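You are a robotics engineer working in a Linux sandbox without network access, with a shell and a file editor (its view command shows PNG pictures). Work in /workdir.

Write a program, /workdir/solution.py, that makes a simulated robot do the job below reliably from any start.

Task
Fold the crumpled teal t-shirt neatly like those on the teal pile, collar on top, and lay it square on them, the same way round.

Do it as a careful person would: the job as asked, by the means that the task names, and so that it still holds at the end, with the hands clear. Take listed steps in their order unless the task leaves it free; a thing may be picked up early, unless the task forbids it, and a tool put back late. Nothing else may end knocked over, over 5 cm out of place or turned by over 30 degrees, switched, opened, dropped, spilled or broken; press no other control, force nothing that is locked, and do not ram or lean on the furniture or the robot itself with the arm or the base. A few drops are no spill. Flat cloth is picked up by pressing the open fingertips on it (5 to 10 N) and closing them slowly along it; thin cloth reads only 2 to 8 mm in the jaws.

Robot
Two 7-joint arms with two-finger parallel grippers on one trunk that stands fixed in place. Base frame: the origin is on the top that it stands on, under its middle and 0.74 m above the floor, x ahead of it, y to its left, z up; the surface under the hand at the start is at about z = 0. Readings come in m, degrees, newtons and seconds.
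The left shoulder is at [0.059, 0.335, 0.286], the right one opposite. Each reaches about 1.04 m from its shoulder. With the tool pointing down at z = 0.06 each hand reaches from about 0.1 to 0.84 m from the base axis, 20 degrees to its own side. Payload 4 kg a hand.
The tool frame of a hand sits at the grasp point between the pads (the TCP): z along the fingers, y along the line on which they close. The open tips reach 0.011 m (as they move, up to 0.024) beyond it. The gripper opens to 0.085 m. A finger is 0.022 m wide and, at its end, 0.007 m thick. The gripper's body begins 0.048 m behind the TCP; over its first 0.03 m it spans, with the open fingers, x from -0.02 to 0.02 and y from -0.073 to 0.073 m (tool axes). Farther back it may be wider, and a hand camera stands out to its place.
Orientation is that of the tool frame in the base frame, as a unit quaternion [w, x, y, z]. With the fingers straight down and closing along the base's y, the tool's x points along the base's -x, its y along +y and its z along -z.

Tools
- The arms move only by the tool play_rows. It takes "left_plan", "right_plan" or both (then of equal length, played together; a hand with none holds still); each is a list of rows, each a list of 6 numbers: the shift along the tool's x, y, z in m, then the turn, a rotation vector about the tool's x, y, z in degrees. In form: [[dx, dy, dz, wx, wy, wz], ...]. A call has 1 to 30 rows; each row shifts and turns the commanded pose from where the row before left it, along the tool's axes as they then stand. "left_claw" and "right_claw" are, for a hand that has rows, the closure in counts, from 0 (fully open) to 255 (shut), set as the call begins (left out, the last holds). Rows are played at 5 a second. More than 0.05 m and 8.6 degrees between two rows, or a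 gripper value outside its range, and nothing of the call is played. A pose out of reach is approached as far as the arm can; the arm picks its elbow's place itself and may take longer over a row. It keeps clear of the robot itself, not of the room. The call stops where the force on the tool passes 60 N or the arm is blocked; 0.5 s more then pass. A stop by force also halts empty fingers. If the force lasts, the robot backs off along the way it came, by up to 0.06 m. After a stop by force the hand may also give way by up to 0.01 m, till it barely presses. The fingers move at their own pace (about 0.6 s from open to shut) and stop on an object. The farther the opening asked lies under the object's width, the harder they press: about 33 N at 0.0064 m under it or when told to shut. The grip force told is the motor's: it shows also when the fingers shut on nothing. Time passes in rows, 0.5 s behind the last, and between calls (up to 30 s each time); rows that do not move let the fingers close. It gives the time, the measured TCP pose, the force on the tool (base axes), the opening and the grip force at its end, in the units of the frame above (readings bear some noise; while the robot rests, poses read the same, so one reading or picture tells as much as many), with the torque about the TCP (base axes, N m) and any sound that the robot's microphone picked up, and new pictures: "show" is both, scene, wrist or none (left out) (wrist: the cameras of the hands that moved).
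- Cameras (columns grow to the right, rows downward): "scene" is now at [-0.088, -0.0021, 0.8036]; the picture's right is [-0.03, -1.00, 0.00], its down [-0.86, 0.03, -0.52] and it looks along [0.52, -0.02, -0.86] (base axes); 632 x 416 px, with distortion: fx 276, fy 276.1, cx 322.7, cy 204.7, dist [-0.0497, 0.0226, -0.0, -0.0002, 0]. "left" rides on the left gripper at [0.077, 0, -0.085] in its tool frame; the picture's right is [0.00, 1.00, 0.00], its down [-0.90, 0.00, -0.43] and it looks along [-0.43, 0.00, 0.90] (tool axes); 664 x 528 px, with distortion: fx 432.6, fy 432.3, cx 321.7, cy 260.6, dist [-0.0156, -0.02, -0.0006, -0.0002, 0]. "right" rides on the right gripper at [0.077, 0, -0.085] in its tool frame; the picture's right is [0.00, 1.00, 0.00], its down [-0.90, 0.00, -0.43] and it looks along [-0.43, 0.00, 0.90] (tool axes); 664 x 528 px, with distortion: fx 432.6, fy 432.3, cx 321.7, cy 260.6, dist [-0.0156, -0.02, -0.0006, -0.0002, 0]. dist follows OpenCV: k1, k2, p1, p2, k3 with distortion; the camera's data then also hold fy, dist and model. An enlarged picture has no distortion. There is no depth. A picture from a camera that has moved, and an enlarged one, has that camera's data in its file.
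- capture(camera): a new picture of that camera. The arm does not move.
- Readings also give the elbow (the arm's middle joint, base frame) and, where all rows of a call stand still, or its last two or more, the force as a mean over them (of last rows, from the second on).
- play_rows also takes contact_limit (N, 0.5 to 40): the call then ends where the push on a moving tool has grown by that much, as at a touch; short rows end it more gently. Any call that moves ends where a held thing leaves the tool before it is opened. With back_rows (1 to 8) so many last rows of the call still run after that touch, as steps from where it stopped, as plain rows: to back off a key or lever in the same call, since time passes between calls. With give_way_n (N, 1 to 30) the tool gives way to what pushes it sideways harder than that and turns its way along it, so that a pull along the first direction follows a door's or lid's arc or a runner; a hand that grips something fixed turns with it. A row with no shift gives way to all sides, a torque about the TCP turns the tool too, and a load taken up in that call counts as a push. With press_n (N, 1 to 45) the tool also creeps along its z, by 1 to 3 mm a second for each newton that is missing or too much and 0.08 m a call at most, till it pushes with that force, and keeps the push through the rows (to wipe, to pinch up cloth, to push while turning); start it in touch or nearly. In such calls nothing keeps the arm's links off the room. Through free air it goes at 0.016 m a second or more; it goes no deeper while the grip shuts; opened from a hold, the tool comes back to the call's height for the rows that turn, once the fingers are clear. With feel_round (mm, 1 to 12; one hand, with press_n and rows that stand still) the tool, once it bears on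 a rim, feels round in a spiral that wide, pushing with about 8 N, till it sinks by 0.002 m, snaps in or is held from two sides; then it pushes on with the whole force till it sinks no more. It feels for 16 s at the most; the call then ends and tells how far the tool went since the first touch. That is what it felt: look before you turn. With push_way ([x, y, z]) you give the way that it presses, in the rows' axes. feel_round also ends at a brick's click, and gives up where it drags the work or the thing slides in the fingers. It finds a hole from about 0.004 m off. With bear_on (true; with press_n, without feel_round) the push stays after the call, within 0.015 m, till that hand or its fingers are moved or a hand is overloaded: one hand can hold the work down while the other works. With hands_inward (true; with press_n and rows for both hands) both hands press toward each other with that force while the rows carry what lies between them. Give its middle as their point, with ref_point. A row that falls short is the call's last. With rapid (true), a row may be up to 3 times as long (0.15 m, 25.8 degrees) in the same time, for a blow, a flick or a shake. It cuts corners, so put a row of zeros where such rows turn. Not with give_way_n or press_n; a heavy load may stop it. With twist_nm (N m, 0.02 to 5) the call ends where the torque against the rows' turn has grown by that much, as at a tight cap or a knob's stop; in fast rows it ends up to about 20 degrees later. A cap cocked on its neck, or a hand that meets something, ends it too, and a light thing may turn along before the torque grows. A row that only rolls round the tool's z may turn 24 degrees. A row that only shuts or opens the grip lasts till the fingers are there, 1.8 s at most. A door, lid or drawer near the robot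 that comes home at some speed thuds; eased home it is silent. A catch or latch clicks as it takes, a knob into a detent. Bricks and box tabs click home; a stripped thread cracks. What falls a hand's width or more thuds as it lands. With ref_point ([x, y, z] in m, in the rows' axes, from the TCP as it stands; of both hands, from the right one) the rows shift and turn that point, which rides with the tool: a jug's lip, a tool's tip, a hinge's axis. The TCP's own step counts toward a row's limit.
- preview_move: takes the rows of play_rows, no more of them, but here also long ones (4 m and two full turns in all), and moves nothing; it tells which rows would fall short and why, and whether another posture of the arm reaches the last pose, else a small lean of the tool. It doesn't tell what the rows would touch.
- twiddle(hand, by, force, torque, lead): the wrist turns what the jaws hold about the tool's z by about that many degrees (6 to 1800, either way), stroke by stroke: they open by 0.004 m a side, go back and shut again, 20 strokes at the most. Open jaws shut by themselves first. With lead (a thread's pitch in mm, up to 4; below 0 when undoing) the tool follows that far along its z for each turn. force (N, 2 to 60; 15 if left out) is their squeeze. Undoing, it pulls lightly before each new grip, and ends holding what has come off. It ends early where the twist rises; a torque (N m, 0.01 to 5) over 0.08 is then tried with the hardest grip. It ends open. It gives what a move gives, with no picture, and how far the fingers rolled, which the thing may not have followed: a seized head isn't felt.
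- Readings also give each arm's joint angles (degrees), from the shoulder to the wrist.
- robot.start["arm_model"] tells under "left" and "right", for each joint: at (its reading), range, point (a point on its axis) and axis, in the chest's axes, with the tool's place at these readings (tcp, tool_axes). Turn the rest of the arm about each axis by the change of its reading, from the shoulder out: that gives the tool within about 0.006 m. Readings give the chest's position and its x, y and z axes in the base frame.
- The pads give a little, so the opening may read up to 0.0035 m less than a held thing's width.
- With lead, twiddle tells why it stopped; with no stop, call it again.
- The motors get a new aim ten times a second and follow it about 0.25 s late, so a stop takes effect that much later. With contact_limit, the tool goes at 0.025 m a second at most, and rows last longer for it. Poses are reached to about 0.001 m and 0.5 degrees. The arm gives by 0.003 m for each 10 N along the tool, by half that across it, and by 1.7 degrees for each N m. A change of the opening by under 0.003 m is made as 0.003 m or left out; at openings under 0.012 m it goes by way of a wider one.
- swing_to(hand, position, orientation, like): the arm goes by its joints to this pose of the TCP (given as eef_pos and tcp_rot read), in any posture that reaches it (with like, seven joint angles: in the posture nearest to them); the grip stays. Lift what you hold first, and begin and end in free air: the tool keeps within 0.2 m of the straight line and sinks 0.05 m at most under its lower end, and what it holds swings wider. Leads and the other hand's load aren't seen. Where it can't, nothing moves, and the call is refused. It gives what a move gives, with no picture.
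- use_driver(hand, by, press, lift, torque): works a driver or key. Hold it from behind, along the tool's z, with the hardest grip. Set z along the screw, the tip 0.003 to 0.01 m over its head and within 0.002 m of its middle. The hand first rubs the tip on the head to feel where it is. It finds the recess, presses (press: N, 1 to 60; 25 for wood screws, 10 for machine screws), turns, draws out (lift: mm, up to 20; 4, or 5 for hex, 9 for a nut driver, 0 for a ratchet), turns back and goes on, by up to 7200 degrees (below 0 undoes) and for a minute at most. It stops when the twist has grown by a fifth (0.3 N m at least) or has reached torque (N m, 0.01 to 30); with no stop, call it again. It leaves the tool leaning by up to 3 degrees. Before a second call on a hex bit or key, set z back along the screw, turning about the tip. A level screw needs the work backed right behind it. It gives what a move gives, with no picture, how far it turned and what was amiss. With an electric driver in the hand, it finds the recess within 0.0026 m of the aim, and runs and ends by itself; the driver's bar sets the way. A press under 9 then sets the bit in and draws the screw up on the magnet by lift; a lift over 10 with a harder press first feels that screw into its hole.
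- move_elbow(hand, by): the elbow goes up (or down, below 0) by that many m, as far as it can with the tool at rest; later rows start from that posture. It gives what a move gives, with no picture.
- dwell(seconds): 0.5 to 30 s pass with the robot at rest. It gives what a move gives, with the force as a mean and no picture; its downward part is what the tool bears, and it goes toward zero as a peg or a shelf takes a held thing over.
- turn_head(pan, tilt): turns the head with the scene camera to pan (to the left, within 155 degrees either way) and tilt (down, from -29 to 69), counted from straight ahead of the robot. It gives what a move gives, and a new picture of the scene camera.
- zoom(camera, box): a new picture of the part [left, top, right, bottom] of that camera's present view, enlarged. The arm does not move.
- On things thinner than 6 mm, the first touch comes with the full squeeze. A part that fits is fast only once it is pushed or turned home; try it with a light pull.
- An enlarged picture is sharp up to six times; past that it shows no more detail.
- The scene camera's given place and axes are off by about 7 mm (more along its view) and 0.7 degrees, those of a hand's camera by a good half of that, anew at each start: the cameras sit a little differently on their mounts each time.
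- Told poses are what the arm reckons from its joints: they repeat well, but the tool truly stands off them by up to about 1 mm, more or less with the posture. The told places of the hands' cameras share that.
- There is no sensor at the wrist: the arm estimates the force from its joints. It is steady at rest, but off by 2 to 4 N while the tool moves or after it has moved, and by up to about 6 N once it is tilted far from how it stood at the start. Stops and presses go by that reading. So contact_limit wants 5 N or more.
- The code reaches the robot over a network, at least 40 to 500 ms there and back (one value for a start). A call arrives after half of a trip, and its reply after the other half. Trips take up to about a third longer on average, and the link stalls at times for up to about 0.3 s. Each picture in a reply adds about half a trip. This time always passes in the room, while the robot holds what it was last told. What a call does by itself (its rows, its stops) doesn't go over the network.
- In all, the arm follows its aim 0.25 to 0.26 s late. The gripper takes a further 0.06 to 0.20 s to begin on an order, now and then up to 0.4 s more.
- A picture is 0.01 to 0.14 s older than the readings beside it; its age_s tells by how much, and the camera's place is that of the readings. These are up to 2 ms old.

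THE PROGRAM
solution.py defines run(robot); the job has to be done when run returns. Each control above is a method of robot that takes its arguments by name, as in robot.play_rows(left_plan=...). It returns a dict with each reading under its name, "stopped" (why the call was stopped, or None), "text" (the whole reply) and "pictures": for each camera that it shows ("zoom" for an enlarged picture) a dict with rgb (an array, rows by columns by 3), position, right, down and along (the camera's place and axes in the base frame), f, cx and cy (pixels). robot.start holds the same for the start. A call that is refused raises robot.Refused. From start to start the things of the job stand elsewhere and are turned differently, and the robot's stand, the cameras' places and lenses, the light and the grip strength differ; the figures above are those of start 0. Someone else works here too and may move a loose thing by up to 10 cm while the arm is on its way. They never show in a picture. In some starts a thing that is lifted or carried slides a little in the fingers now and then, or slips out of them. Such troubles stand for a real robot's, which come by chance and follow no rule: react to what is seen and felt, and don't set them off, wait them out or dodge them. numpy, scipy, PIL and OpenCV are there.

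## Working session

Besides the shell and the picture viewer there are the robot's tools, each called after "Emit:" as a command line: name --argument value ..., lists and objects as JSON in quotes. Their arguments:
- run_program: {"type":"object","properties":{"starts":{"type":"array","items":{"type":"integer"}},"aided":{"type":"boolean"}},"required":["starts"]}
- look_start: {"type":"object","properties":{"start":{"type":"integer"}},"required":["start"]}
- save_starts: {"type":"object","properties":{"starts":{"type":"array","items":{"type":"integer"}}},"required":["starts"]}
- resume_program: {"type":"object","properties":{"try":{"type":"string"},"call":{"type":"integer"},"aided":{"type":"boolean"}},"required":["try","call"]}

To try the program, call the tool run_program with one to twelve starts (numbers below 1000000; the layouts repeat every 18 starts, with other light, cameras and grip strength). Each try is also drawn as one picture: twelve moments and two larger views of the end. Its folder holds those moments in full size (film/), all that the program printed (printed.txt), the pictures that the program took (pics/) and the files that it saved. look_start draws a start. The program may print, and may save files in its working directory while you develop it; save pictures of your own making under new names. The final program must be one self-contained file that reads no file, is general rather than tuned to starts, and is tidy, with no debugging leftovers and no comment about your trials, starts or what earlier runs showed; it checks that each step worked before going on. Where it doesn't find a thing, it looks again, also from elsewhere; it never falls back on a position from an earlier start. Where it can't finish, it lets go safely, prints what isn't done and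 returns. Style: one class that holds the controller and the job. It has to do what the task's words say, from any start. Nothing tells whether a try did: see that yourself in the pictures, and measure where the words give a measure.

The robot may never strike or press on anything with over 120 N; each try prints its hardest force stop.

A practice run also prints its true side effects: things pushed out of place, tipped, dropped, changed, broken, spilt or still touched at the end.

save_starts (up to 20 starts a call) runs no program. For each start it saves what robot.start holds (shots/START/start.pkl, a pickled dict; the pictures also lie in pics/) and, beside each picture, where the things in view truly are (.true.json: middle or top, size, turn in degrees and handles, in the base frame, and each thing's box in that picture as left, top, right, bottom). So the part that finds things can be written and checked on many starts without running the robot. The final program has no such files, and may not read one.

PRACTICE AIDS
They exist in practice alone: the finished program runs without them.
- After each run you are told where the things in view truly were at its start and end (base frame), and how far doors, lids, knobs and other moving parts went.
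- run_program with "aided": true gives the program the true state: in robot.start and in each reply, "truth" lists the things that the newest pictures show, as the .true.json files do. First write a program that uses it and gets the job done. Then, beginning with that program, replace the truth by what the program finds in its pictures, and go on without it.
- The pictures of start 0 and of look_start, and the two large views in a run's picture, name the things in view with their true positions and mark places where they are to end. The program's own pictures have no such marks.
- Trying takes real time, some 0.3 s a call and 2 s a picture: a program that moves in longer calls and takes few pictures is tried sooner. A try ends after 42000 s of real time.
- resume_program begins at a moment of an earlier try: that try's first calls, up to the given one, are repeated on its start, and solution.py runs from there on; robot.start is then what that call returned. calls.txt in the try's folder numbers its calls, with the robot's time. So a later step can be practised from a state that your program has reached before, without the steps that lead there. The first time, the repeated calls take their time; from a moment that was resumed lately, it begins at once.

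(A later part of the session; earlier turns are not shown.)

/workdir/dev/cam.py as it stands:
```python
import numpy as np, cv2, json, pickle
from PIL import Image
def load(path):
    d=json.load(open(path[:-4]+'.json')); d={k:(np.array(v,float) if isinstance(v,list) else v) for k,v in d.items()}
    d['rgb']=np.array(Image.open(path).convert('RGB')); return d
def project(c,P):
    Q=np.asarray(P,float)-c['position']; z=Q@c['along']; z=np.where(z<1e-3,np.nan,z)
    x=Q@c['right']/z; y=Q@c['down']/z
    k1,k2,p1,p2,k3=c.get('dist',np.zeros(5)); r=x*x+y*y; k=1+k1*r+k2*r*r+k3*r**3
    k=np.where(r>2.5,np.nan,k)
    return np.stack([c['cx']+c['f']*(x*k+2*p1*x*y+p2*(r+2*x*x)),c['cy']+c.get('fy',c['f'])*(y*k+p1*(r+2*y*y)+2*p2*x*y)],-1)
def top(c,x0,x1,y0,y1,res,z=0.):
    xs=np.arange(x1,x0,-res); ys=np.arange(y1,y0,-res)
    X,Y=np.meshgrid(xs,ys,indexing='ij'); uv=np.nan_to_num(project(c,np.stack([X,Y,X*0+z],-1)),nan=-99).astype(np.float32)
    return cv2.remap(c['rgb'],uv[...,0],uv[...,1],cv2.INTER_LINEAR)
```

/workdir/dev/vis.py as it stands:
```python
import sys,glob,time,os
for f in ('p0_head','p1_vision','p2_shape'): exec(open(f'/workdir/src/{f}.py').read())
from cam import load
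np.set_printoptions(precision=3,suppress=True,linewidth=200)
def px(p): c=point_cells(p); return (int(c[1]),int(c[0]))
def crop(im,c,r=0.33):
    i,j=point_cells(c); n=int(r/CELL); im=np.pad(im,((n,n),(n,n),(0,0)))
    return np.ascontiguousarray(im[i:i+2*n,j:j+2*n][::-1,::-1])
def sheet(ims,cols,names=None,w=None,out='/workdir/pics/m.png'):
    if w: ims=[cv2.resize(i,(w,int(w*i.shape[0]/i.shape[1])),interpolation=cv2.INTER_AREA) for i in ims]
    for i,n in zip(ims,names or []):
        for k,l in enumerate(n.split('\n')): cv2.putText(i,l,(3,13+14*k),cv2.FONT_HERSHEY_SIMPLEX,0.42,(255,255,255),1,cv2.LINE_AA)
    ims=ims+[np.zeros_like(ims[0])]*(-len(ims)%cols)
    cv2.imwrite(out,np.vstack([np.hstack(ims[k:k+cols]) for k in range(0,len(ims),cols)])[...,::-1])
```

```bash
cd /workdir/runs; for s in 20 167 187 228; do echo "#### $s"; grep -v '^[0-9]* t=' 008_start$s/log.txt | grep -v '^[0-9]* \(zoom\|capture\)' | cut -c1-330; done
```

```text
#### 20
{'hem': (0.028, 0.009, 25), 'side': (0.03, 0.008, 30, 0.7), 'up': (0.04, 0.014, 20), 'carry': (0.045, 0.008, 20)}
== survey
1 turn_head {'pan': 0, 'tilt': 62}
12 swing_to {'hand': 'right', 'position': [0.37, -0.35, 0.35400000000000004], 'orientation': [0.0, 0.8433914458128856, -0.537299608346824, 0.0], 'like': [-4, 0, 0, 98, 0, 82, -65.0]}
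   pile {'centre': [0.235, 0.541], 'length': 0.221, 'width': 0.182, 'angle': 181.338, 'top': 0.035, 'mark': [0.294, 0.542], 'origin': [0.346, 0.544]} [([0.232, 0.543, 0.031], 91.0), ([0.234, 0.54, 0.01], 89.0)]
21 swing_to {'hand': 'right', 'position': [0.37, -0.35, 0.35400000000000004], 'orientation': [0.0, 0.8437026472160508, -0.5368108075296437, 0.0], 'like': [-4, 0, 0, 98, 0, 82, -64.93359890671411]}
   hub [0.312 0.002] 
   line: [0.4  0.28]-105:0.0 [ 0.4  -0.27]105:0.0 [0.31 0.29]-90:0.0 [ 0.31 -0.3 ]90:0.0 [0.41 0.25]-120:0.0 
   spread: [ 0.12 -0.05]30:2.4 [0.12 0.05]-30:2.6 [0.39 0.04]-165:2.7 [ 0.39 -0.04]165:3.0 [ 0.15 -0.05]15:3.3 
   flat: [0.31 0.11]-105:15.3 [ 0.15 -0.21]60:21.0 [0.44 0.09]-165:21.1 [ 0.44 -0.09]165:21.1 [0.15 0.21]-60:21.6 [0.36 0.05]-120:22.7 [ 0.36 -0.05]120:23.2 [ 0.09 -0.02]-15:29.4 [0.09 0.01]15:30.5 [0.24 0.16]-90:87.0 [ 0.25 -0.17]90:87.2 [0.45 0.  ]-180:87.2 [ 0.31 -0.12]105:87.4 [0.19 0.2 ]-75:87.5 [ 0.19 -0.2 ]75:87.6 [0.1  0
   LOOK 23 at=[0.248, 0.076] area=0.034 print=0.0000 {'own_corners': [[0.222, 0.078], [0.272, 0.034], [0.304, 0.006], [0.156, 0.126]], 'neck': [0.277, -0.032], 'lies_open': 0.24, 'top_z': 0.073}
== draw_out
== take_far_tip
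   LOOK 30 at=[0.391, -0.068] area=0.057 print=0.0000 {'own_corners': [[0.325, -0.038], [0.383, 0.125], [0.328, 0.085], [0.417, -0.275]], 'neck': [0.304, -0.147], 'lies_open': 0.38, 'top_z': 0.054}
   front_faces_robot False
   LOOK 43 at=[0.316, -0.005] area=0.093 print=0.0001 {'own_corners': [[0.279, -0.002], [0.35, 0.265], [0.12, 0.043], [0.502, -0.143]], 'neck': [0.263, -0.166], 'lies_open': 0.64, 'top_z': 0.033}
== spread_by_cuff
   front_faces_robot False
   LOOK 56 at=[0.268, 0.028] area=0.107 print=0.0000 {'own_corners': [[0.107, -0.117], [0.1, 0.192], [0.301, 0.239], [0.44, -0.199]], 'neck': [0.318, -0.014], 'lies_open': 0.72, 'top_z': 0.025}
== spread_by_hem
   not clear 0.0 l.joint=-0.005@46/72[  0.25   0.24   0.45 -12.   -17.14 -22.94]
   front_faces_robot True
68 swing_to {'hand': 'left', 'position': [0.37, 0.35, 0.35400000000000004], 'orientation': [0.0, 0.9426414910921783, -0.333806859233771, 0.0], 'like': [-4, 0, 0, 98, 0, 82, 39.0]}
   LOOK 70 at=[0.248, -0.048] area=0.134 print=0.0000 {'own_corners': [[0.277, -0.305], [0.004, -0.153], [0.16, 0.131], [0.441, -0.067]], 'neck': [0.362, 0.122], 'lies_open': 0.9, 'top_z': 0.036}
   FRAME o=[ 0.138 -0.221] a=57.8 L=0.422 W=0.313 neck=-0.008 res=3.7 left=[155. 157. 156. 199. 148.] right=[157. 156. 158. 188. 168.] out=[47, 34] drop=[21. 13.]
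   folding cost 6.284157632729383
== fold_side 1.0 0.083
   not clear 0.0 l.joint=-0.017@20/41[ 0.13  0.12  0.01 45.76  4.13  8.54]
   not clear 0.0 gap=-0.059@26/27[ 0.02 -0.13  0.08 48.76  1.98  2.26][  0.13   0.12   0.08  48.76 -10.55 -12.03]
   not clear 0.0 gap=-0.031@42/43[ 0.02 -0.13  0.08 48.76  1.98  2.26][  0.13   0.12   0.08  48.76 -10.55 -12.03]
   not clear 0.0 gap=-0.074@41/49[ 0.17 -0.08  0.13 32.11  0.61 -9.09][  0.13   0.12   0.08  48.76 -10.55 -12.03]
79 swing_to {'hand': 'left', 'position': [0.37, 0.35, 0.35400000000000004], 'orientation': [0.0, -0.6427876096865395, 0.7660444431189779, -0.0], 'like': [-4, 0, 0, 98, 0, 82, 100.0]}
   LOOK 81 at=[0.276, -0.072] area=0.101 print=0.0000 {'own_corners': [[0.267, -0.308], [0.092, -0.199], [0.285, 0.038], [0.438, -0.07]], 'neck': [0.355, 0.121], 'lies_open': 0.69, 'top_z': 0.036}
   FRAME o=[ 0.161 -0.238] a=56.2 L=0.421 W=0.240 neck=0.036 res=4.8 left=[118. 121. 119. 117. 118.] right=[121. 120. 119. 149. 126.] out=[2, 31] drop=[32. 13.]
== fold_side -1.0 0.063
   not clear 0.0 gap=-0.047@26/34[   0.36    0.03    0.02 -123.77   27.72  -12.52][  0.2   -0.25   0.02  56.23  19.92 -34.97]
90 swing_to {'hand': 'left', 'position': [0.37, 0.35, 0.35400000000000004], 'orientation': [0.0, 0.8819912067475807, 0.471265860443918, 0.0], 'like': [-4, 0, 0, 98, 0, 82, -56.2329953822761]}
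   LOOK 92 at=[0.254, -0.065] area=0.079 print=0.0000 {'own_corners': [[0.194, -0.258], [0.103, -0.211], [0.289, 0.034], [0.356, -0.014]], 'neck': [0.359, 0.117], 'lies_open': 0.55, 'top_z': 0.037}
   FRAME o=[ 0.146 -0.238] a=57.8 L=0.427 W=0.194 neck=0.010 res=5.2 left=[96. 97. 96. 93. 90.] right=[94. 98. 93. 95. 94.] out=[2, 4] drop=[34. 15.]
== fold_hem
102 swing_to {'hand': 'left', 'position': [0.37, 0.35, 0.35400000000000004], 'orientation': [0.0, -0.6427876096865395, 0.7660444431189779, -0.0], 'like': [-4, 0, 0, 98, 0, 82, 100.0]}
103 swing_to {'hand': 'right', 'position': [0.37, -0.35, 0.35400000000000004], 'orientation': [0.0, 0.9607242712319639, -0.2775047290872928, 0.0], 'like': [-4, 0, 0, 98, 0, 82, -32.222670873408475]}
   LOOK 105 at=[0.309, 0.016] area=0.042 print=0.0000 {'own_corners': [[0.394, 0.063], [0.327, 0.125], [0.289, 0.037], [0.36, -0.01]], 'neck': [0.349, 0.116], 'lies_open': 0.29, 'top_z': 0.043}
   FRAME o=[ 0.259 -0.075] a=60.3 L=0.220 W=0.205 neck=0.020 res=3.4 left=[102. 104. 103. 101.  99.] right=[101. 102. 103. 100.  97.] out=[2, 2] drop=[37. 13.]
== put_on_pile
   pile {'centre': [0.235, 0.541], 'length': 0.221, 'width': 0.182, 'angle': 181.213, 'top': 0.035, 'mark': [0.294, 0.541], 'origin': [0.346, 0.543]} [([0.232, 0.543, 0.031], 91.0), ([0.234, 0.54, 0.01], 89.0)]
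109 swing_to {'hand': 'left', 'position': [0.37, 0.35, 0.35400000000000004], 'orientation': [0.0, 0.7394790764569961, -0.673179541788302, 0.0], 'like': [-4, 0, 0, 98, 0, 82, 84.62588046668375]}
110 swing_to {'hand': 'right', 'position': [0.37, -0.35, 0.35400000000000004], 'orientation': [0.0, 0.9611456245940248, -0.27604182350463147, 0.0], 'like': [-4, 0, 0, 98, 0, 82, -32.04821931514988]}
122 swing_to {'hand': 'left', 'position': [0.37, 0.35, 0.35400000000000004], 'orientation': [-0.0, 0.6995810191153395, 0.7145532854123218, 0.0], 'like': [-4, 0, 0, 98, 0, 82, -91.21320247155938]}
123 swing_to {'hand': 'right', 'position': [0.37, -0.35, 0.35400000000000004], 'orientation': [0.0, 0.9611456245940248, -0.27604182350463147, 0.0], 'like': [-4, 0, 0, 98, 0, 82, -32.04821931514988]}
== check_pile
127 swing_to {'hand': 'left', 'position': [0.37, 0.35, 0.35400000000000004], 'orientation': [0.0, 0.9406810817987568, -0.3392920605406506, 0.0], 'like': [-4, 0, 0, 98, 0, 82, 39.667496902643]}
128 swing_to {'hand': 'right', 'position': [0.37, -0.35, 0.35400000000000004], 'orientation': [0.0, 0.9611456245940248, -0.27604182350463147, 0.0], 'like': [-4, 0, 0, 98, 0, 82, -32.04821931514988]}
== take_off_pile
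== let_go
138 swing_to {'hand': 'left', 'position': [0.37, 0.35, 0.35400000000000004], 'orientation': [0.0, 0.9999982691912072, 0.0018605414776361941, 0.0], 'like': [-4, 0, 0, 98, 0, 82, -0.21320247155941274]}
139 swing_to {'hand': 'right', 'position': [0.37, -0.35, 0.35400000000000004], 'orientation': [0.0, 0.9611456245940248, -0.27604182350463147, 0.0], 'like': [-4, 0, 0, 98, 0, 82, -32.04821931514988]}
   END False {'name': 'teal t-shirt', 'centre': [0.327, 0.0, 0.032], 'corners': [[0.361, 0.103, 0.002], [0.192, 0.032, 0.034], [0.376, -0.106, 0.011], [0.438, -0.014, 0.027]], 'top_z': 0.088, 'own_corners': [[0.272, -0.021, 0.002], [0.36, 0.091, 0.002], [0.254, 0.039, 0.004], [0.314, -0.018, 0.053]], 'lies_open': 0.21, 'neck': [
   LOOK 141 at=[0.337, -0.001] area=0.029 print=0.0000 {'own_corners': [[0.272, -0.021], [0.36, 0.091], [0.254, 0.039], [0.314, -0.018]], 'neck': [0.227, -0.014], 'lies_open': 0.21, 'top_z': 0.088}
== draw_out
== take_far_tip
   LOOK 148 at=[0.337, 0.178] area=0.038 print=0.0001 {'own_corners': [[0.329, 0.107], [0.384, 0.178], [0.301, 0.157], [0.351, 0.041]], 'neck': [0.264, 0.13], 'lies_open': 0.25, 'top_z': 0.079}
GUARD
#### 167
{'hem': (0.028, 0.009, 25), 'side': (0.036, 0.013, 30, 0.7), 'up': (0.04, 0.014, 20), 'carry': (0.045, 0.008, 20)}
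== survey
1 turn_head {'pan': 0, 'tilt': 62}
12 swing_to {'hand': 'left', 'position': [0.37, 0.35, 0.35400000000000004], 'orientation': [0.0, 0.8433914458128857, 0.5372996083468239, 0.0], 'like': [-4, 0, 0, 98, 0, 82, -65.0]}
   pile {'centre': [0.335, 0.243], 'length': 0.22, 'width': 0.181, 'angle': 181.676, 'top': 0.04, 'mark': [0.394, 0.243], 'origin': [0.445, 0.246]} [([0.332, 0.243, 0.031], 91.0), ([0.334, 0.24, 0.01], 89.0)]
21 swing_to {'hand': 'left', 'position': [0.37, 0.35, 0.35400000000000004], 'orientation': [0.0, 0.8429608032339532, 0.5379749847448007, 0.0], 'like': [-4, 0, 0, 98, 0, 82, -65.09178679042833]}
   hub [ 0.338 -0.11 ] 
   line: [0.08 0.14]-30:0.0 [0.14 0.18]-45:0.0 [0.52 0.18]-135:0.0 [0.51 0.23]-120:0.0 [ 0.05 -0.14]15:0.0 
   spread: [ 0.26 -0.25]60:0.3 [ 0.21 -0.11]15:0.4 [ 0.22 -0.29]45:0.5 [ 0.2  -0.31]30:0.7 [ 0.44 -0.09]165:0.9 
   flat: [0.4  0.06]-105:6.7 [ 0.16 -0.02]-30:6.7 [ 0.52 -0.07]-180:7.7 [ 0.14 -0.02]-15:7.8 [0.43 0.04]-120:8.4 [ 0.15 -0.06]0:8.7 [0.19 0.  ]-45:9.2 [0.32 0.11]-90:9.3 [ 0.52 -0.01]-165:9.4 [ 0.43 -0.29]120:10.1 [ 0.22 -0.26]60:10.7 [ 0.45 -0.26]135:11.6 [ 0.4 -0.3]105:11.8 [ 0.18 -0.22]30:12.8 [ 0.5  -0.02]-150:12.9 [ 0.35 -0
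   LOOK 23 at=[0.346, -0.169] area=0.034 print=0.0000 {'own_corners': [[0.326, -0.154], [0.342, -0.219], [0.353, -0.26], [0.298, -0.077]], 'neck': [0.309, -0.276], 'lies_open': 0.24, 'top_z': 0.073}
== draw_out
== take_far_tip
   LOOK 29 at=[0.361, -0.176] area=0.058 print=0.0000 {'own_corners': [[0.4, -0.13], [0.401, -0.01], [0.288, -0.029], [0.429, -0.364]], 'neck': [0.346, -0.193], 'lies_open': 0.39, 'top_z': 0.052}
   front_faces_robot False
41 swing_to {'hand': 'right', 'position': [0.37, -0.35, 0.35400000000000004], 'orientation': [0.0, 0.9727267246753322, -0.2319541314622368, 0.0], 'like': [-4, 0, 0, 98, 0, 82, -26.82429396316764]}
   LOOK 43 at=[0.412, -0.328] area=0.095 print=0.0007 {'own_corners': [[0.382, -0.324], [0.432, -0.064], [0.213, -0.281], [0.6, -0.432]], 'neck': [0.365, -0.493], 'lies_open': 0.64, 'top_z': 0.038}
== spread_by_cuff
   front_faces_robot False
55 swing_to {'hand': 'right', 'position': [0.37, -0.35, 0.35400000000000004], 'orientation': [0.0, 0.9982577791930503, 0.05900344295513185, 0.0], 'like': [-4, 0, 0, 98, 0, 82, 6.765225811713947]}
   LOOK 57 at=[0.403, -0.329] area=0.092 print=0.0000 {'own_corners': [[0.307, -0.505], [0.23, -0.229], [0.401, -0.096], [0.586, -0.484]], 'neck': [0.389, -0.338], 'lies_open': 0.62, 'top_z': 0.033}
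== spread_by_hem
   front_faces_robot True
68 swing_to {'hand': 'right', 'position': [0.37, -0.35, 0.35400000000000004], 'orientation': [0.0, 0.8526401643540923, 0.5224985647159488, 0.0], 'like': [-4, 0, 0, 98, 0, 82, 62.999999999999986]}
   LOOK 70 at=[0.325, -0.119] area=0.136 print=0.0000 {'own_corners': [[0.076, -0.14], [0.216, 0.118], [0.476, -0.019], [0.34, -0.305]], 'neck': [0.5, -0.226], 'lies_open': 0.91, 'top_z': 0.03}
   FRAME o=[ 0.146 -0.009] a=-31.7 L=0.429 W=0.311 neck=0.006 res=3.7 left=[157. 156. 159. 197. 162.] right=[156. 156. 159. 187. 181.] out=[41, 33] drop=[24. 17.]
   folding cost 4.1897992831813236
== fold_side 1.0 0.096
   not clear 0.0 r.miss=-0.010@29/32[  0.42  -0.16   0.07 -31.75  12.63  20.41]
79 swing_to {'hand': 'left', 'position': [0.37, 0.35, 0.35400000000000004], 'orientation': [0.0, 0.9618715998254723, -0.27350141763652075, 0.0], 'like': [-4, 0, 0, 98, 0, 82, 31.745456660771367]}
   LOOK 81 at=[0.31, -0.136] area=0.110 print=0.0000 {'own_corners': [[0.082, -0.13], [0.175, 0.046], [0.425, -0.105], [0.34, -0.303]], 'neck': [0.507, -0.214], 'lies_open': 0.74, 'top_z': 0.035}
   FRAME o=[ 0.133 -0.016] a=-33.1 L=0.435 W=0.255 neck=0.040 res=3.4 left=[127. 128. 127. 127. 128.] right=[129. 128. 130. 162. 155.] out=[2, 38] drop=[23. 15.]
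== fold_side -1.0 0.054
90 swing_to {'hand': 'right', 'position': [0.37, -0.35, 0.35400000000000004], 'orientation': [0.0, 0.9584636183987194, -0.2852148176480916, 0.0], 'like': [-4, 0, 0, 98, 0, 82, -33.143379387836205]}
   LOOK 92 at=[0.32, -0.107] area=0.077 print=0.0000 {'own_corners': [[0.135, -0.033], [0.168, 0.037], [0.42, -0.113], [0.407, -0.219]], 'neck': [0.504, -0.22], 'lies_open': 0.53, 'top_z': 0.033}
   FRAME o=[0.142 0.004] a=-31.9 L=0.437 W=0.185 neck=0.002 res=3.7 left=[93. 92. 90. 88. 88.] right=[90. 93. 94. 88. 87.] out=[3, 4] drop=[22. 16.]
== fold_hem
101 swing_to {'hand': 'right', 'position': [0.37, -0.35, 0.35400000000000004], 'orientation': [0.0, 0.8474738553717769, 0.530837135533392, 0.0], 'like': [-4, 0, 0, 98, 0, 82, 64.12406833530439]}
   LOOK 103 at=[0.412, -0.157] area=0.037 print=0.0000 {'own_corners': [[0.478, -0.245], [0.527, -0.176], [0.424, -0.108], [0.402, -0.21]], 'neck': [0.497, -0.213], 'lies_open': 0.26, 'top_z': 0.04}
   FRAME o=[ 0.323 -0.106] a=-31.2 L=0.215 W=0.178 neck=0.000 res=2.7 left=[88. 89. 89. 92. 94.] right=[88. 87. 89. 91. 89.] out=[5, 2] drop=[ 3. 17.]
== put_on_pile
   pile {'centre': [0.335, 0.243], 'length': 0.22, 'width': 0.181, 'angle': 181.795, 'top': 0.04, 'mark': [0.394, 0.244], 'origin': [0.445, 0.247]} [([0.332, 0.243, 0.031], 91.0), ([0.334, 0.24, 0.01], 89.0)]
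117 swing_to {'hand': 'right', 'position': [0.37, -0.35, 0.35400000000000004], 'orientation': [0.0, 0.7145051763573628, 0.6996301544091234, 0.0], 'like': [-4, 0, 0, 98, 0, 82, 88.79467752784765]}
== check_pile
121 swing_to {'hand': 'right', 'position': [0.37, -0.35, 0.35400000000000004], 'orientation': [0.0, 0.7145624644447804, 0.6995716435123726, 0.0], 'like': [-4, 0, 0, 98, 0, 82, 88.78529399038095]}
== take_off_pile
== let_go
131 swing_to {'hand': 'left', 'position': [0.37, 0.35, 0.35400000000000004], 'orientation': [0.0, 0.9991247740335055, 0.041829247094544914, 0.0], 'like': [-4, 0, 0, 98, 0, 82, -4.794677527847597]}
132 swing_to {'hand': 'right', 'position': [0.37, -0.35, 0.35400000000000004], 'orientation': [0.0, 0.7145624644447804, 0.6995716435123726, 0.0], 'like': [-4, 0, 0, 98, 0, 82, 88.78529399038095]}
   END False {'name': 'teal t-shirt', 'centre': [0.346, -0.115, 0.033], 'corners': [[0.416, -0.047, 0.021], [0.245, -0.088, 0.036], [0.262, -0.168, 0.026], [0.433, -0.15, 0.026]], 'top_z': 0.097, 'own_corners': [[0.343, -0.163, 0.001], [0.326, -0.046, 0.002], [0.324, -0.076, 0.011], [0.316, -0.143, 0.001]], 'lies_open': 0.18, 'n
   LOOK 134 at=[0.352, -0.11] area=0.027 print=0.0004 {'own_corners': [[0.343, -0.163], [0.326, -0.046], [0.324, -0.076], [0.316, -0.143]], 'neck': [0.262, -0.127], 'lies_open': 0.18, 'top_z': 0.097}
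== draw_out
== take_far_tip
   LOOK 141 at=[0.448, 0.097] area=0.043 print=0.0000 {'own_corners': [[0.409, 0.024], [0.33, -0.012], [0.456, 0.001], [0.545, 0.221]], 'neck': [0.499, 0.234], 'lies_open': 0.34, 'top_z': 0.061}
GUARD
#### 187
{'hem': (0.032, 0.014, 25), 'side': (0.03, 0.008, 30, 0.7), 'up': (0.036, 0.012, 35), 'carry': (0.045, 0.008, 20)}
== survey
1 turn_head {'pan': 0, 'tilt': 62}
   pile {'centre': [0.284, 0.393], 'length': 0.219, 'width': 0.18, 'angle': 181.272, 'top': 0.037, 'mark': [0.343, 0.394], 'origin': [0.393, 0.395]} [([0.282, 0.393, 0.031], 91.0), ([0.284, 0.39, 0.01], 89.0)]
< truncated lines 127-140 >
...5 swing_to {'hand': 'right', 'position': [0.37, -0.35, 0.35400000000000004], 'orientation': [0.0, 0.7211703538493724, 0.6927577648274833, 0.0], 'like': [-4, 0, 0, 98, 0, 82, 87.69761652092896]}
   LOOK 57 at=[0.293, 0.078] area=0.092 print=0.0000 {'own_corners': [[0.461, -0.032], [0.174, -0.084], [0.051, 0.091], [0.477, 0.234]], 'neck': [0.294, 0.065], 'lies_open': 0.63, 'top_z': 0.03}
== spread_by_hem
   not clear 0.0 l.joint=-0.000@85/95[  0.22   0.14   0.04  -7.8  -11.99 -19.  ] gap=-0.001@65/95[  0.11  -0.26   0.45  -9.    -2.97 -18.77][  0.36  -0.33   0.45 153.     2.77  12.05]
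   front_faces_robot True
69 swing_to {'hand': 'left', 'position': [0.37, 0.35, 0.35400000000000004], 'orientation': [0.0, 0.9781476007338056, -0.2079116908177596, 0.0], 'like': [-4, 0, 0, 98, 0, 82, 24.00000000000003]}
70 swing_to {'hand': 'right', 'position': [0.37, -0.35, 0.35400000000000004], 'orientation': [0.0, 0.9588197348681929, -0.2840153447039228, 0.0], 'like': [-4, 0, 0, 98, 0, 82, -33.00000000000003]}
   LOOK 72 at=[0.286, -0.044] area=0.132 print=0.0000 {'own_corners': [[0.323, -0.274], [0.043, -0.146], [0.202, 0.136], [0.481, -0.056]], 'neck': [0.384, 0.134], 'lies_open': 0.89, 'top_z': 0.033}
   FRAME o=[ 0.18 -0.22] a=59.4 L=0.419 W=0.310 neck=0.006 res=2.2 left=[157. 155. 156. 189. 155.] right=[157. 155. 157. 209. 136.] out=[42, 58] drop=[16. 17.]
   folding cost 5.223020177502548
== fold_side 1.0 0.096
81 swing_to {'hand': 'left', 'position': [0.37, 0.35, 0.35400000000000004], 'orientation': [0.0, -0.6427876096865395, 0.7660444431189779, -0.0], 'like': [-4, 0, 0, 98, 0, 82, 100.0]}
82 swing_to {'hand': 'right', 'position': [0.37, -0.35, 0.35400000000000004], 'orientation': [0.0, 0.8686799497447754, 0.49537374265438694, 0.0], 'like': [-4, 0, 0, 98, 0, 82, 59.38879673852642]}
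   LOOK 84 at=[0.308, -0.061] area=0.107 print=0.0000 {'own_corners': [[0.313, -0.278], [0.127, -0.198], [0.296, 0.084], [0.481, -0.056]], 'neck': [0.378, 0.137], 'lies_open': 0.73, 'top_z': 0.038}
   FRAME o=[ 0.199 -0.233] a=59.0 L=0.419 W=0.252 neck=0.038 res=2.4 left=[121. 126. 128. 125. 121.] right=[127. 126. 127. 183. 110.] out=[2, 61] drop=[19. 16.]
== fold_side -1.0 0.054
   not clear 0.0 l.trunk=-0.026@31/40[   0.32    0.03    0.03 -131.05   29.35   -6.71] gap=-0.022@33/40[   0.31    0.04    0.02 -124.38   21.78   -9.46][  0.22  -0.22   0.01  63.95  19.15 -28.88]
93 swing_to {'hand': 'left', 'position': [0.37, 0.35, 0.35400000000000004], 'orientation': [0.0, 0.8705578067171887, 0.49206615933607756, 0.0], 'like': [-4, 0, 0, 98, 0, 82, -58.95294986167383]}
94 swing_to {'hand': 'right', 'position': [0.37, -0.35, 0.35400000000000004], 'orientation': [0.0, 0.8705578067171887, 0.49206615933607756, 0.0], 'like': [-4, 0, 0, 98, 0, 82, 58.95294986167383]}
   LOOK 96 at=[0.278, -0.047] area=0.079 print=0.0000 {'own_corners': [[0.216, -0.226], [0.131, -0.205], [0.292, 0.1], [0.329, 0.027]], 'neck': [0.381, 0.134], 'lies_open': 0.54, 'top_z': 0.044}
   FRAME o=[ 0.173 -0.228] a=59.9 L=0.428 W=0.188 neck=0.006 res=2.3 left=[89. 94. 97. 96. 92.] right=[ 89.  94.  92.  92. 102.] out=[3, 11] drop=[16. 17.]
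== fold_hem
   not clear 0.0 l.joint=-0.017@55/61[   0.31    0.13    0.02 -205.15   -1.62  -24.5 ]
105 swing_to {'hand': 'left', 'position': [0.37, 0.35, 0.35400000000000004], 'orientation': [0.0, 0.9720667642369042, -0.23470450755363598, 0.0], 'like': [-4, 0, 0, 98, 0, 82, 27.148410303439363]}
106 swing_to {'hand': 'right', 'position': [0.37, -0.35, 0.35400000000000004], 'orientation': [0.0, 0.965589813472853, -0.26006982162000436, 0.0], 'like': [-4, 0, 0, 98, 0, 82, -30.148410303439363]}
   LOOK 108 at=[0.324, 0.034] area=0.040 print=0.0000 {'own_corners': [[0.404, 0.088], [0.335, 0.148], [0.293, 0.097], [0.331, 0.027]], 'neck': [0.382, 0.125], 'lies_open': 0.29, 'top_z': 0.04}
   FRAME o=[ 0.269 -0.052] a=57.2 L=0.217 W=0.191 neck=0.006 res=2.5 left=[95. 97. 96. 95. 92.] right=[102.  98.  94.  95.  95.] out=[2, 8] drop=[12. 16.]
== put_on_pile
   pile {'centre': [0.283, 0.392], 'length': 0.22, 'width': 0.181, 'angle': 181.19, 'top': 0.037, 'mark': [0.343, 0.393], 'origin': [0.393, 0.394]} [([0.282, 0.393, 0.031], 91.0), ([0.284, 0.39, 0.01], 89.0)]
112 swing_to {'hand': 'left', 'position': [0.37, 0.35, 0.35400000000000004], 'orientation': [0.0, -0.6427876096865395, 0.7660444431189779, -0.0], 'like': [-4, 0, 0, 98, 0, 82, 100.0]}
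113 swing_to {'hand': 'right', 'position': [0.37, -0.35, 0.35400000000000004], 'orientation': [0.0, 0.9658855493432025, -0.25896931395433703, 0.0], 'like': [-4, 0, 0, 98, 0, 82, -30.017827353317386]}
124 swing_to {'hand': 'right', 'position': [0.37, -0.35, 0.35400000000000004], 'orientation': [0.0, 0.9658855493432025, -0.25896931395433703, 0.0], 'like': [-4, 0, 0, 98, 0, 82, -30.017827353317386]}
== check_pile
128 swing_to {'hand': 'right', 'position': [0.37, -0.35, 0.35400000000000004], 'orientation': [0.0, 0.9658855493432025, -0.25896931395433703, 0.0], 'like': [-4, 0, 0, 98, 0, 82, -30.017827353317386]}
== take_off_pile
== let_go
138 swing_to {'hand': 'right', 'position': [0.37, -0.35, 0.35400000000000004], 'orientation': [0.0, 0.9658855493432025, -0.25896931395433703, 0.0], 'like': [-4, 0, 0, 98, 0, 82, -30.017827353317386]}
   END False {'name': 'teal t-shirt', 'centre': [0.329, -0.006, 0.03], 'corners': [[0.384, 0.069, 0.014], [0.24, 0.054, 0.036], [0.251, -0.091, 0.012], [0.434, -0.061, 0.032]], 'top_z': 0.074, 'own_corners': [[0.274, 0.01, 0.002], [0.241, 0.012, 0.011], [0.281, 0.063, 0.001], [0.311, -0.015, 0.03]], 'lies_open': 0.21, 'neck': [0
   LOOK 140 at=[0.338, -0.011] area=0.030 print=0.0010 {'own_corners': [[0.274, 0.01], [0.241, 0.012], [0.281, 0.063], [0.311, -0.015]], 'neck': [0.245, 0.001], 'lies_open': 0.21, 'top_z': 0.074}
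== draw_out
== take_far_tip
   LOOK 147 at=[0.409, 0.152] area=0.047 print=0.0000 {'own_corners': [[0.308, 0.033], [0.41, 0.01], [0.311, 0.162], [0.419, 0.271]], 'neck': [0.417, 0.317], 'lies_open': 0.34, 'top_z': 0.046}
GUARD
#### 228
{'hem': (0.032, 0.014, 25), 'side': (0.036, 0.013, 30, 0.7), 'up': (0.04, 0.014, 20), 'carry': (0.045, 0.008, 20)}
== survey
1 turn_head {'pan': 0, 'tilt': 62}
12 swing_to {'hand': 'left', 'position': [0.37, 0.35, 0.35400000000000004], 'orientation': [0.0, 0.8433914458128856, -0.537299608346824, 0.0], 'like': [-4, 0, 0, 98, 0, 82, 65.0]}
   pile {'centre': [0.285, 0.443], 'length': 0.222, 'width': 0.182, 'angle': 181.673, 'top': 0.035, 'mark': [0.344, 0.443], 'origin': [0.396, 0.446]} [([0.282, 0.443, 0.031], 91.0), ([0.284, 0.44, 0.01], 89.0)]
21 swing_to {'hand': 'left', 'position': [0.37, 0.35, 0.35400000000000004], 'orientation': [0.0, -0.6427876096865395, 0.7660444431189779, -0.0], 'like': [-4, 0, 0, 98, 0, 82, 100.0]}
   hub [0.325 0.002] 
   line: [ 0.25 -0.29]75:0.0 [0.32 0.29]-90:0.0 [0.25 0.28]-75:0.0 [ 0.32 -0.3 ]90:0.0 [0.4  0.28]-105:0.0 
   spread: [0.43 0.05]-165:0.5 [ 0.16 -0.05]30:0.5 [ 0.41 -0.06]165:0.5 [0.16 0.04]-30:0.5 [ 0.18 -0.05]15:0.6 
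   flat: [0.35 0.13]-105:6.6 [0.49 0.  ]-180:8.6 [0.28 0.18]-90:9.0 [ 0.28 -0.17]90:10.2 [ 0.35 -0.12]105:10.4 [ 0.21 -0.2 ]75:11.2 [0.21 0.2 ]-75:11.9 [ 0.48 -0.09]165:12.2 [0.19 0.2 ]-60:12.5 [ 0.12 -0.04]-30:12.9 [0.11 0.  ]0:13.2 [ 0.11 -0.02]-15:13.4 [0.11 0.01]15:13.4 [ 0.41 -0.24]120:14.4 [ 0.19 -0.2 ]60:14.6 [0.48 0.09]-
   LOOK 23 at=[0.226, 0.019] area=0.034 print=0.0000 {'own_corners': [[0.204, 0.032], [0.226, -0.031], [0.241, -0.07], [0.169, 0.107]], 'neck': [0.199, -0.091], 'lies_open': 0.23, 'top_z': 0.073}
== draw_out
== take_far_tip
   LOOK 29 at=[0.384, -0.095] area=0.061 print=0.0000 {'own_corners': [[0.342, -0.077], [0.359, 0.082], [0.282, 0.035], [0.475, -0.27]], 'neck': [0.357, -0.14], 'lies_open': 0.41, 'top_z': 0.054}
   front_faces_robot False
41 swing_to {'hand': 'left', 'position': [0.37, 0.35, 0.35400000000000004], 'orientation': [0.0, 0.9997732206150652, 0.021295711797915708, 0.0], 'like': [-4, 0, 0, 98, 0, 82, -2.4404933028077522]}
   LOOK 43 at=[0.351, -0.023] area=0.094 print=0.0000 {'own_corners': [[0.266, -0.201], [0.171, 0.077], [0.376, 0.236], [0.505, -0.169]], 'neck': [0.372, 0.01], 'lies_open': 0.63, 'top_z': 0.039}
== spread_by_hem
   front_faces_robot True
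   not clear 0.0 l.joint=-0.027@34/40[   0.31    0.27    0.01 -138.     -2.22  -18.76]
54 swing_to {'hand': 'left', 'position': [0.37, 0.35, 0.35400000000000004], 'orientation': [0.0, -0.6427876096865395, 0.7660444431189779, -0.0], 'like': [-4, 0, 0, 98, 0, 82, 100.0]}
   LOOK 56 at=[0.29, -0.128] area=0.132 print=0.0000 {'own_corners': [[0.039, -0.157], [0.192, 0.106], [0.428, -0.018], [0.294, -0.321]], 'neck': [0.467, -0.218], 'lies_open': 0.88, 'top_z': 0.035}
   FRAME o=[ 0.115 -0.03 ] a=-29.9 L=0.413 W=0.319 neck=0.016 res=2.2 left=[159. 160. 162. 199. 147.] right=[155. 160. 159. 191. 142.] out=[40, 40] drop=[17. 17.]
   folding cost 7.333449221360982
== fold_side 1.0 0.107
   not clear 0.0 l.trunk=-0.050@25/30[  0.18   0.04   0.01 -29.93  14.97  26.  ]
   not clear 0.0 l.trunk=-0.050@25/30[  0.18   0.04   0.01 -29.93  14.97  26.  ]
65 swing_to {'hand': 'left', 'position': [0.37, 0.35, 0.35400000000000004], 'orientation': [0.0, -0.6427876096865395, 0.7660444431189779, -0.0], 'like': [-4, 0, 0, 98, 0, 82, 100.0]}
   LOOK 67 at=[0.277, -0.146] area=0.109 print=0.0000 {'own_corners': [[0.043, -0.146], [0.15, 0.058], [0.387, -0.098], [0.294, -0.32]], 'neck': [0.47, -0.212], 'lies_open': 0.73, 'top_z': 0.033}
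   FRAME o=[ 0.107 -0.041] a=-31.3 L=0.412 W=0.266 neck=0.044 res=2.2 left=[131. 133. 134. 134. 135.] right=[129. 133. 133. 169. 120.] out=[3, 44] drop=[19. 16.]
== fold_side -1.0 0.049
76 swing_to {'hand': 'right', 'position': [0.37, -0.35, 0.35400000000000004], 'orientation': [0.0, 0.9628658528409652, -0.26998027600704644, 0.0], 'like': [-4, 0, 0, 98, 0, 82, -31.326186325293264]}
   LOOK 78 at=[0.293, -0.108] area=0.076 print=0.0000 {'own_corners': [[0.11, -0.031], [0.141, 0.052], [0.387, -0.091], [0.376, -0.183]], 'neck': [0.468, -0.209], 'lies_open': 0.52, 'top_z': 0.035}
   FRAME o=[ 0.113 -0.005] a=-30.1 L=0.420 W=0.180 neck=0.002 res=1.7 left=[86. 90. 93. 95. 96.] right=[86. 90. 91. 91. 96.] out=[4, 6] drop=[14. 18.]
== fold_hem
   not clear 0.0 r.trunk=-0.008@17/42[ 0.09 -0.06  0.06 58.94  3.82  3.81]
   not clear 0.0 r.trunk=-0.008@17/40[ 0.09 -0.06  0.06 58.94  3.82  3.81]
   not clear 0.0 gap=-0.010@25/26[   0.16    0.04    0.09 -111.06   -4.31  -11.2 ][ 0.09 -0.06  0.09 88.94  0.    0.  ]
   not clear 0.0 gap=-0.055@39/42[   0.16    0.04    0.09 -111.06   -4.31  -11.2 ][ 0.11 -0.06  0.1  84.2  -7.74  8.33]
   not clear 0.0 gap=-0.010@35/36[   0.16    0.04    0.09 -111.06   -4.31  -11.2 ][ 0.09 -0.06  0.09 88.94  0.    0.  ]
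   not clear 0.0 gap=-0.010@25/26[   0.16    0.04    0.09 -111.06   -4.31  -11.2 ][ 0.09 -0.06  0.09 88.94  0.    0.  ]
   not clear 0.0 gap=-0.055@39/42[   0.16    0.04    0.09 -111.06   -4.31  -11.2 ][ 0.11 -0.06  0.1  84.2  -7.74  8.33]
   not clear 0.0 gap=-0.010@35/36[   0.16    0.04    0.09 -111.06   -4.31  -11.2 ][ 0.09 -0.06  0.09 88.94  0.    0.  ]
   not clear -0.008 r.trunk=-0.008@17/42[ 0.09 -0.06  0.06 58.94  3.82  3.81]
   not clear -0.008 r.trunk=-0.008@17/40[ 0.09 -0.06  0.06 58.94  3.82  3.81]
   not clear -0.008 gap=-0.010@25/26[   0.16    0.04    0.09 -111.06   -4.31  -11.2 ][ 0.09 -0.06  0.09 88.94  0.    0.  ]
   not clear -0.008 gap=-0.055@39/42[   0.16    0.04    0.09 -111.06   -4.31  -11.2 ][ 0.11 -0.06  0.1  84.2  -7.74  8.33]
   not clear -0.008 gap=-0.010@35/36[   0.16    0.04    0.09 -111.06   -4.31  -11.2 ][ 0.09 -0.06  0.09 88.94  0.    0.  ]
   not clear -0.008 gap=-0.010@25/26[   0.16    0.04    0.09 -111.06   -4.31  -11.2 ][ 0.09 -0.06  0.09 88.94  0.    0.  ]
   not clear -0.008 gap=-0.055@39/42[   0.16    0.04    0.09 -111.06   -4.31  -11.2 ][ 0.11 -0.06  0.1  84.2  -7.74  8.33]
   not clear -0.008 gap=-0.010@35/36[   0.16    0.04    0.09 -111.06   -4.31  -11.2 ][ 0.09 -0.06  0.09 88.94  0.    0.  ]
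SAY Starting this step again: the hands cannot reach the cloth there
== let_go
79 swing_to {'hand': 'right', 'position': [0.37, -0.35, 0.35400000000000004], 'orientation': [0.0, 0.9622752500879178, -0.2720778253886837, 0.0], 'like': [-4, 0, 0, 98, 0, 82, -31.57589410857929]}
   LOOK 81 at=[0.293, -0.108] area=0.076 print=0.0000 {'own_corners': [[0.11, -0.031], [0.141, 0.052], [0.387, -0.091], [0.376, -0.183]], 'neck': [0.468, -0.209], 'lies_open': 0.52, 'top_z': 0.035}
   FRAME o=[ 0.114 -0.005] a=-30.1 L=0.420 W=0.180 neck=0.002 res=1.8 left=[86. 90. 93. 95. 96.] right=[86. 90. 90. 91. 96.] out=[4, 6] drop=[13. 18.]
== fold_hem
   not clear 0.0 r.trunk=-0.007@17/42[ 0.09 -0.06  0.06 61.3   3.55  4.07]
   not clear 0.0 r.trunk=-0.007@17/40[ 0.09 -0.06  0.06 61.3   3.55  4.07]
90 swing_to {'hand': 'left', 'position': [0.37, 0.35, 0.35400000000000004], 'orientation': [0.0, 0.8750364947984456, 0.48405695199103366, 0.0], 'like': [-4, 0, 0, 98, 0, 82, -57.901409861675816]}
   LOOK 92 at=[0.368, -0.153] area=0.038 print=0.0000 {'own_corners': [[0.424, -0.201], [0.475, -0.148], [0.399, -0.104], [0.373, -0.184]], 'neck': [0.458, -0.206], 'lies_open': 0.28, 'top_z': 0.041}
   FRAME o=[ 0.28  -0.101] a=-30.7 L=0.214 W=0.189 neck=0.000 res=2.2 left=[95. 95. 95. 93. 94.] right=[95. 93. 95. 95. 95.] out=[1, 1] drop=[17. 19.]
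== put_on_pile
   pile {'centre': [0.285, 0.443], 'length': 0.222, 'width': 0.182, 'angle': 181.64, 'top': 0.035, 'mark': [0.345, 0.443], 'origin': [0.396, 0.446]} [([0.282, 0.443, 0.031], 91.0), ([0.284, 0.44, 0.01], 89.0)]
96 swing_to {'hand': 'left', 'position': [0.37, 0.35, 0.35400000000000004], 'orientation': [-0.0, 0.6427876096865394, 0.766044443118978, 0.0], 'like': [-4, 0, 0, 98, 0, 82, -100.0]}
== check_pile
== take_off_pile
== let_go
   END False {'name': 'teal t-shirt', 'centre': [0.334, 0.002, 0.031], 'corners': [[0.26, 0.079, 0.035], [0.22, -0.028, 0.001], [0.393, -0.095, 0.015], [0.425, 0.035, 0.018]], 'top_z': 0.097, 'own_corners': [[0.32, 0.013, 0.001], [0.351, 0.086, 0.001], [0.296, 0.044, 0.001], [0.295, -0.013, 0.016]], 'lies_open': 0.2, 'neck': [0.
   LOOK 120 at=[0.34, 0.007] area=0.028 print=0.0006 {'own_corners': [[0.32, 0.013], [0.351, 0.086], [0.296, 0.044], [0.295, -0.013]], 'neck': [0.265, 0.006], 'lies_open': 0.2, 'top_z': 0.097}
== draw_out
== take_far_tip
   LOOK 127 at=[0.405, 0.219] area=0.030 print=0.0000 {'own_corners': [[0.404, 0.229], [0.452, 0.126], [0.334, 0.134], [0.378, 0.196]], 'neck': [0.36, 0.164], 'lies_open': 0.22, 'top_z': 0.084}
135 swing_to {'hand': 'right', 'position': [0.37, -0.35, 0.35400000000000004], 'orientation': [-0.0, 0.6427876096865394, 0.766044443118978, 0.0], 'like': [-4, 0, 0, 98, 0, 82, 100.0]}
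   LOOK 136 at=[0.405, 0.222] area=0.030 print=0.0002 {'own_corners': [[0.405, 0.231], [0.452, 0.126], [0.345, 0.138], [0.378, 0.201]], 'neck': [0.364, 0.169], 'lies_open': 0.21, 'top_z': 0.079}
GUARD
```

```bash
cd /workdir/dev; python3 looks.py 008 20,167,187,228,60,127 170
```

```text
(no output)
```

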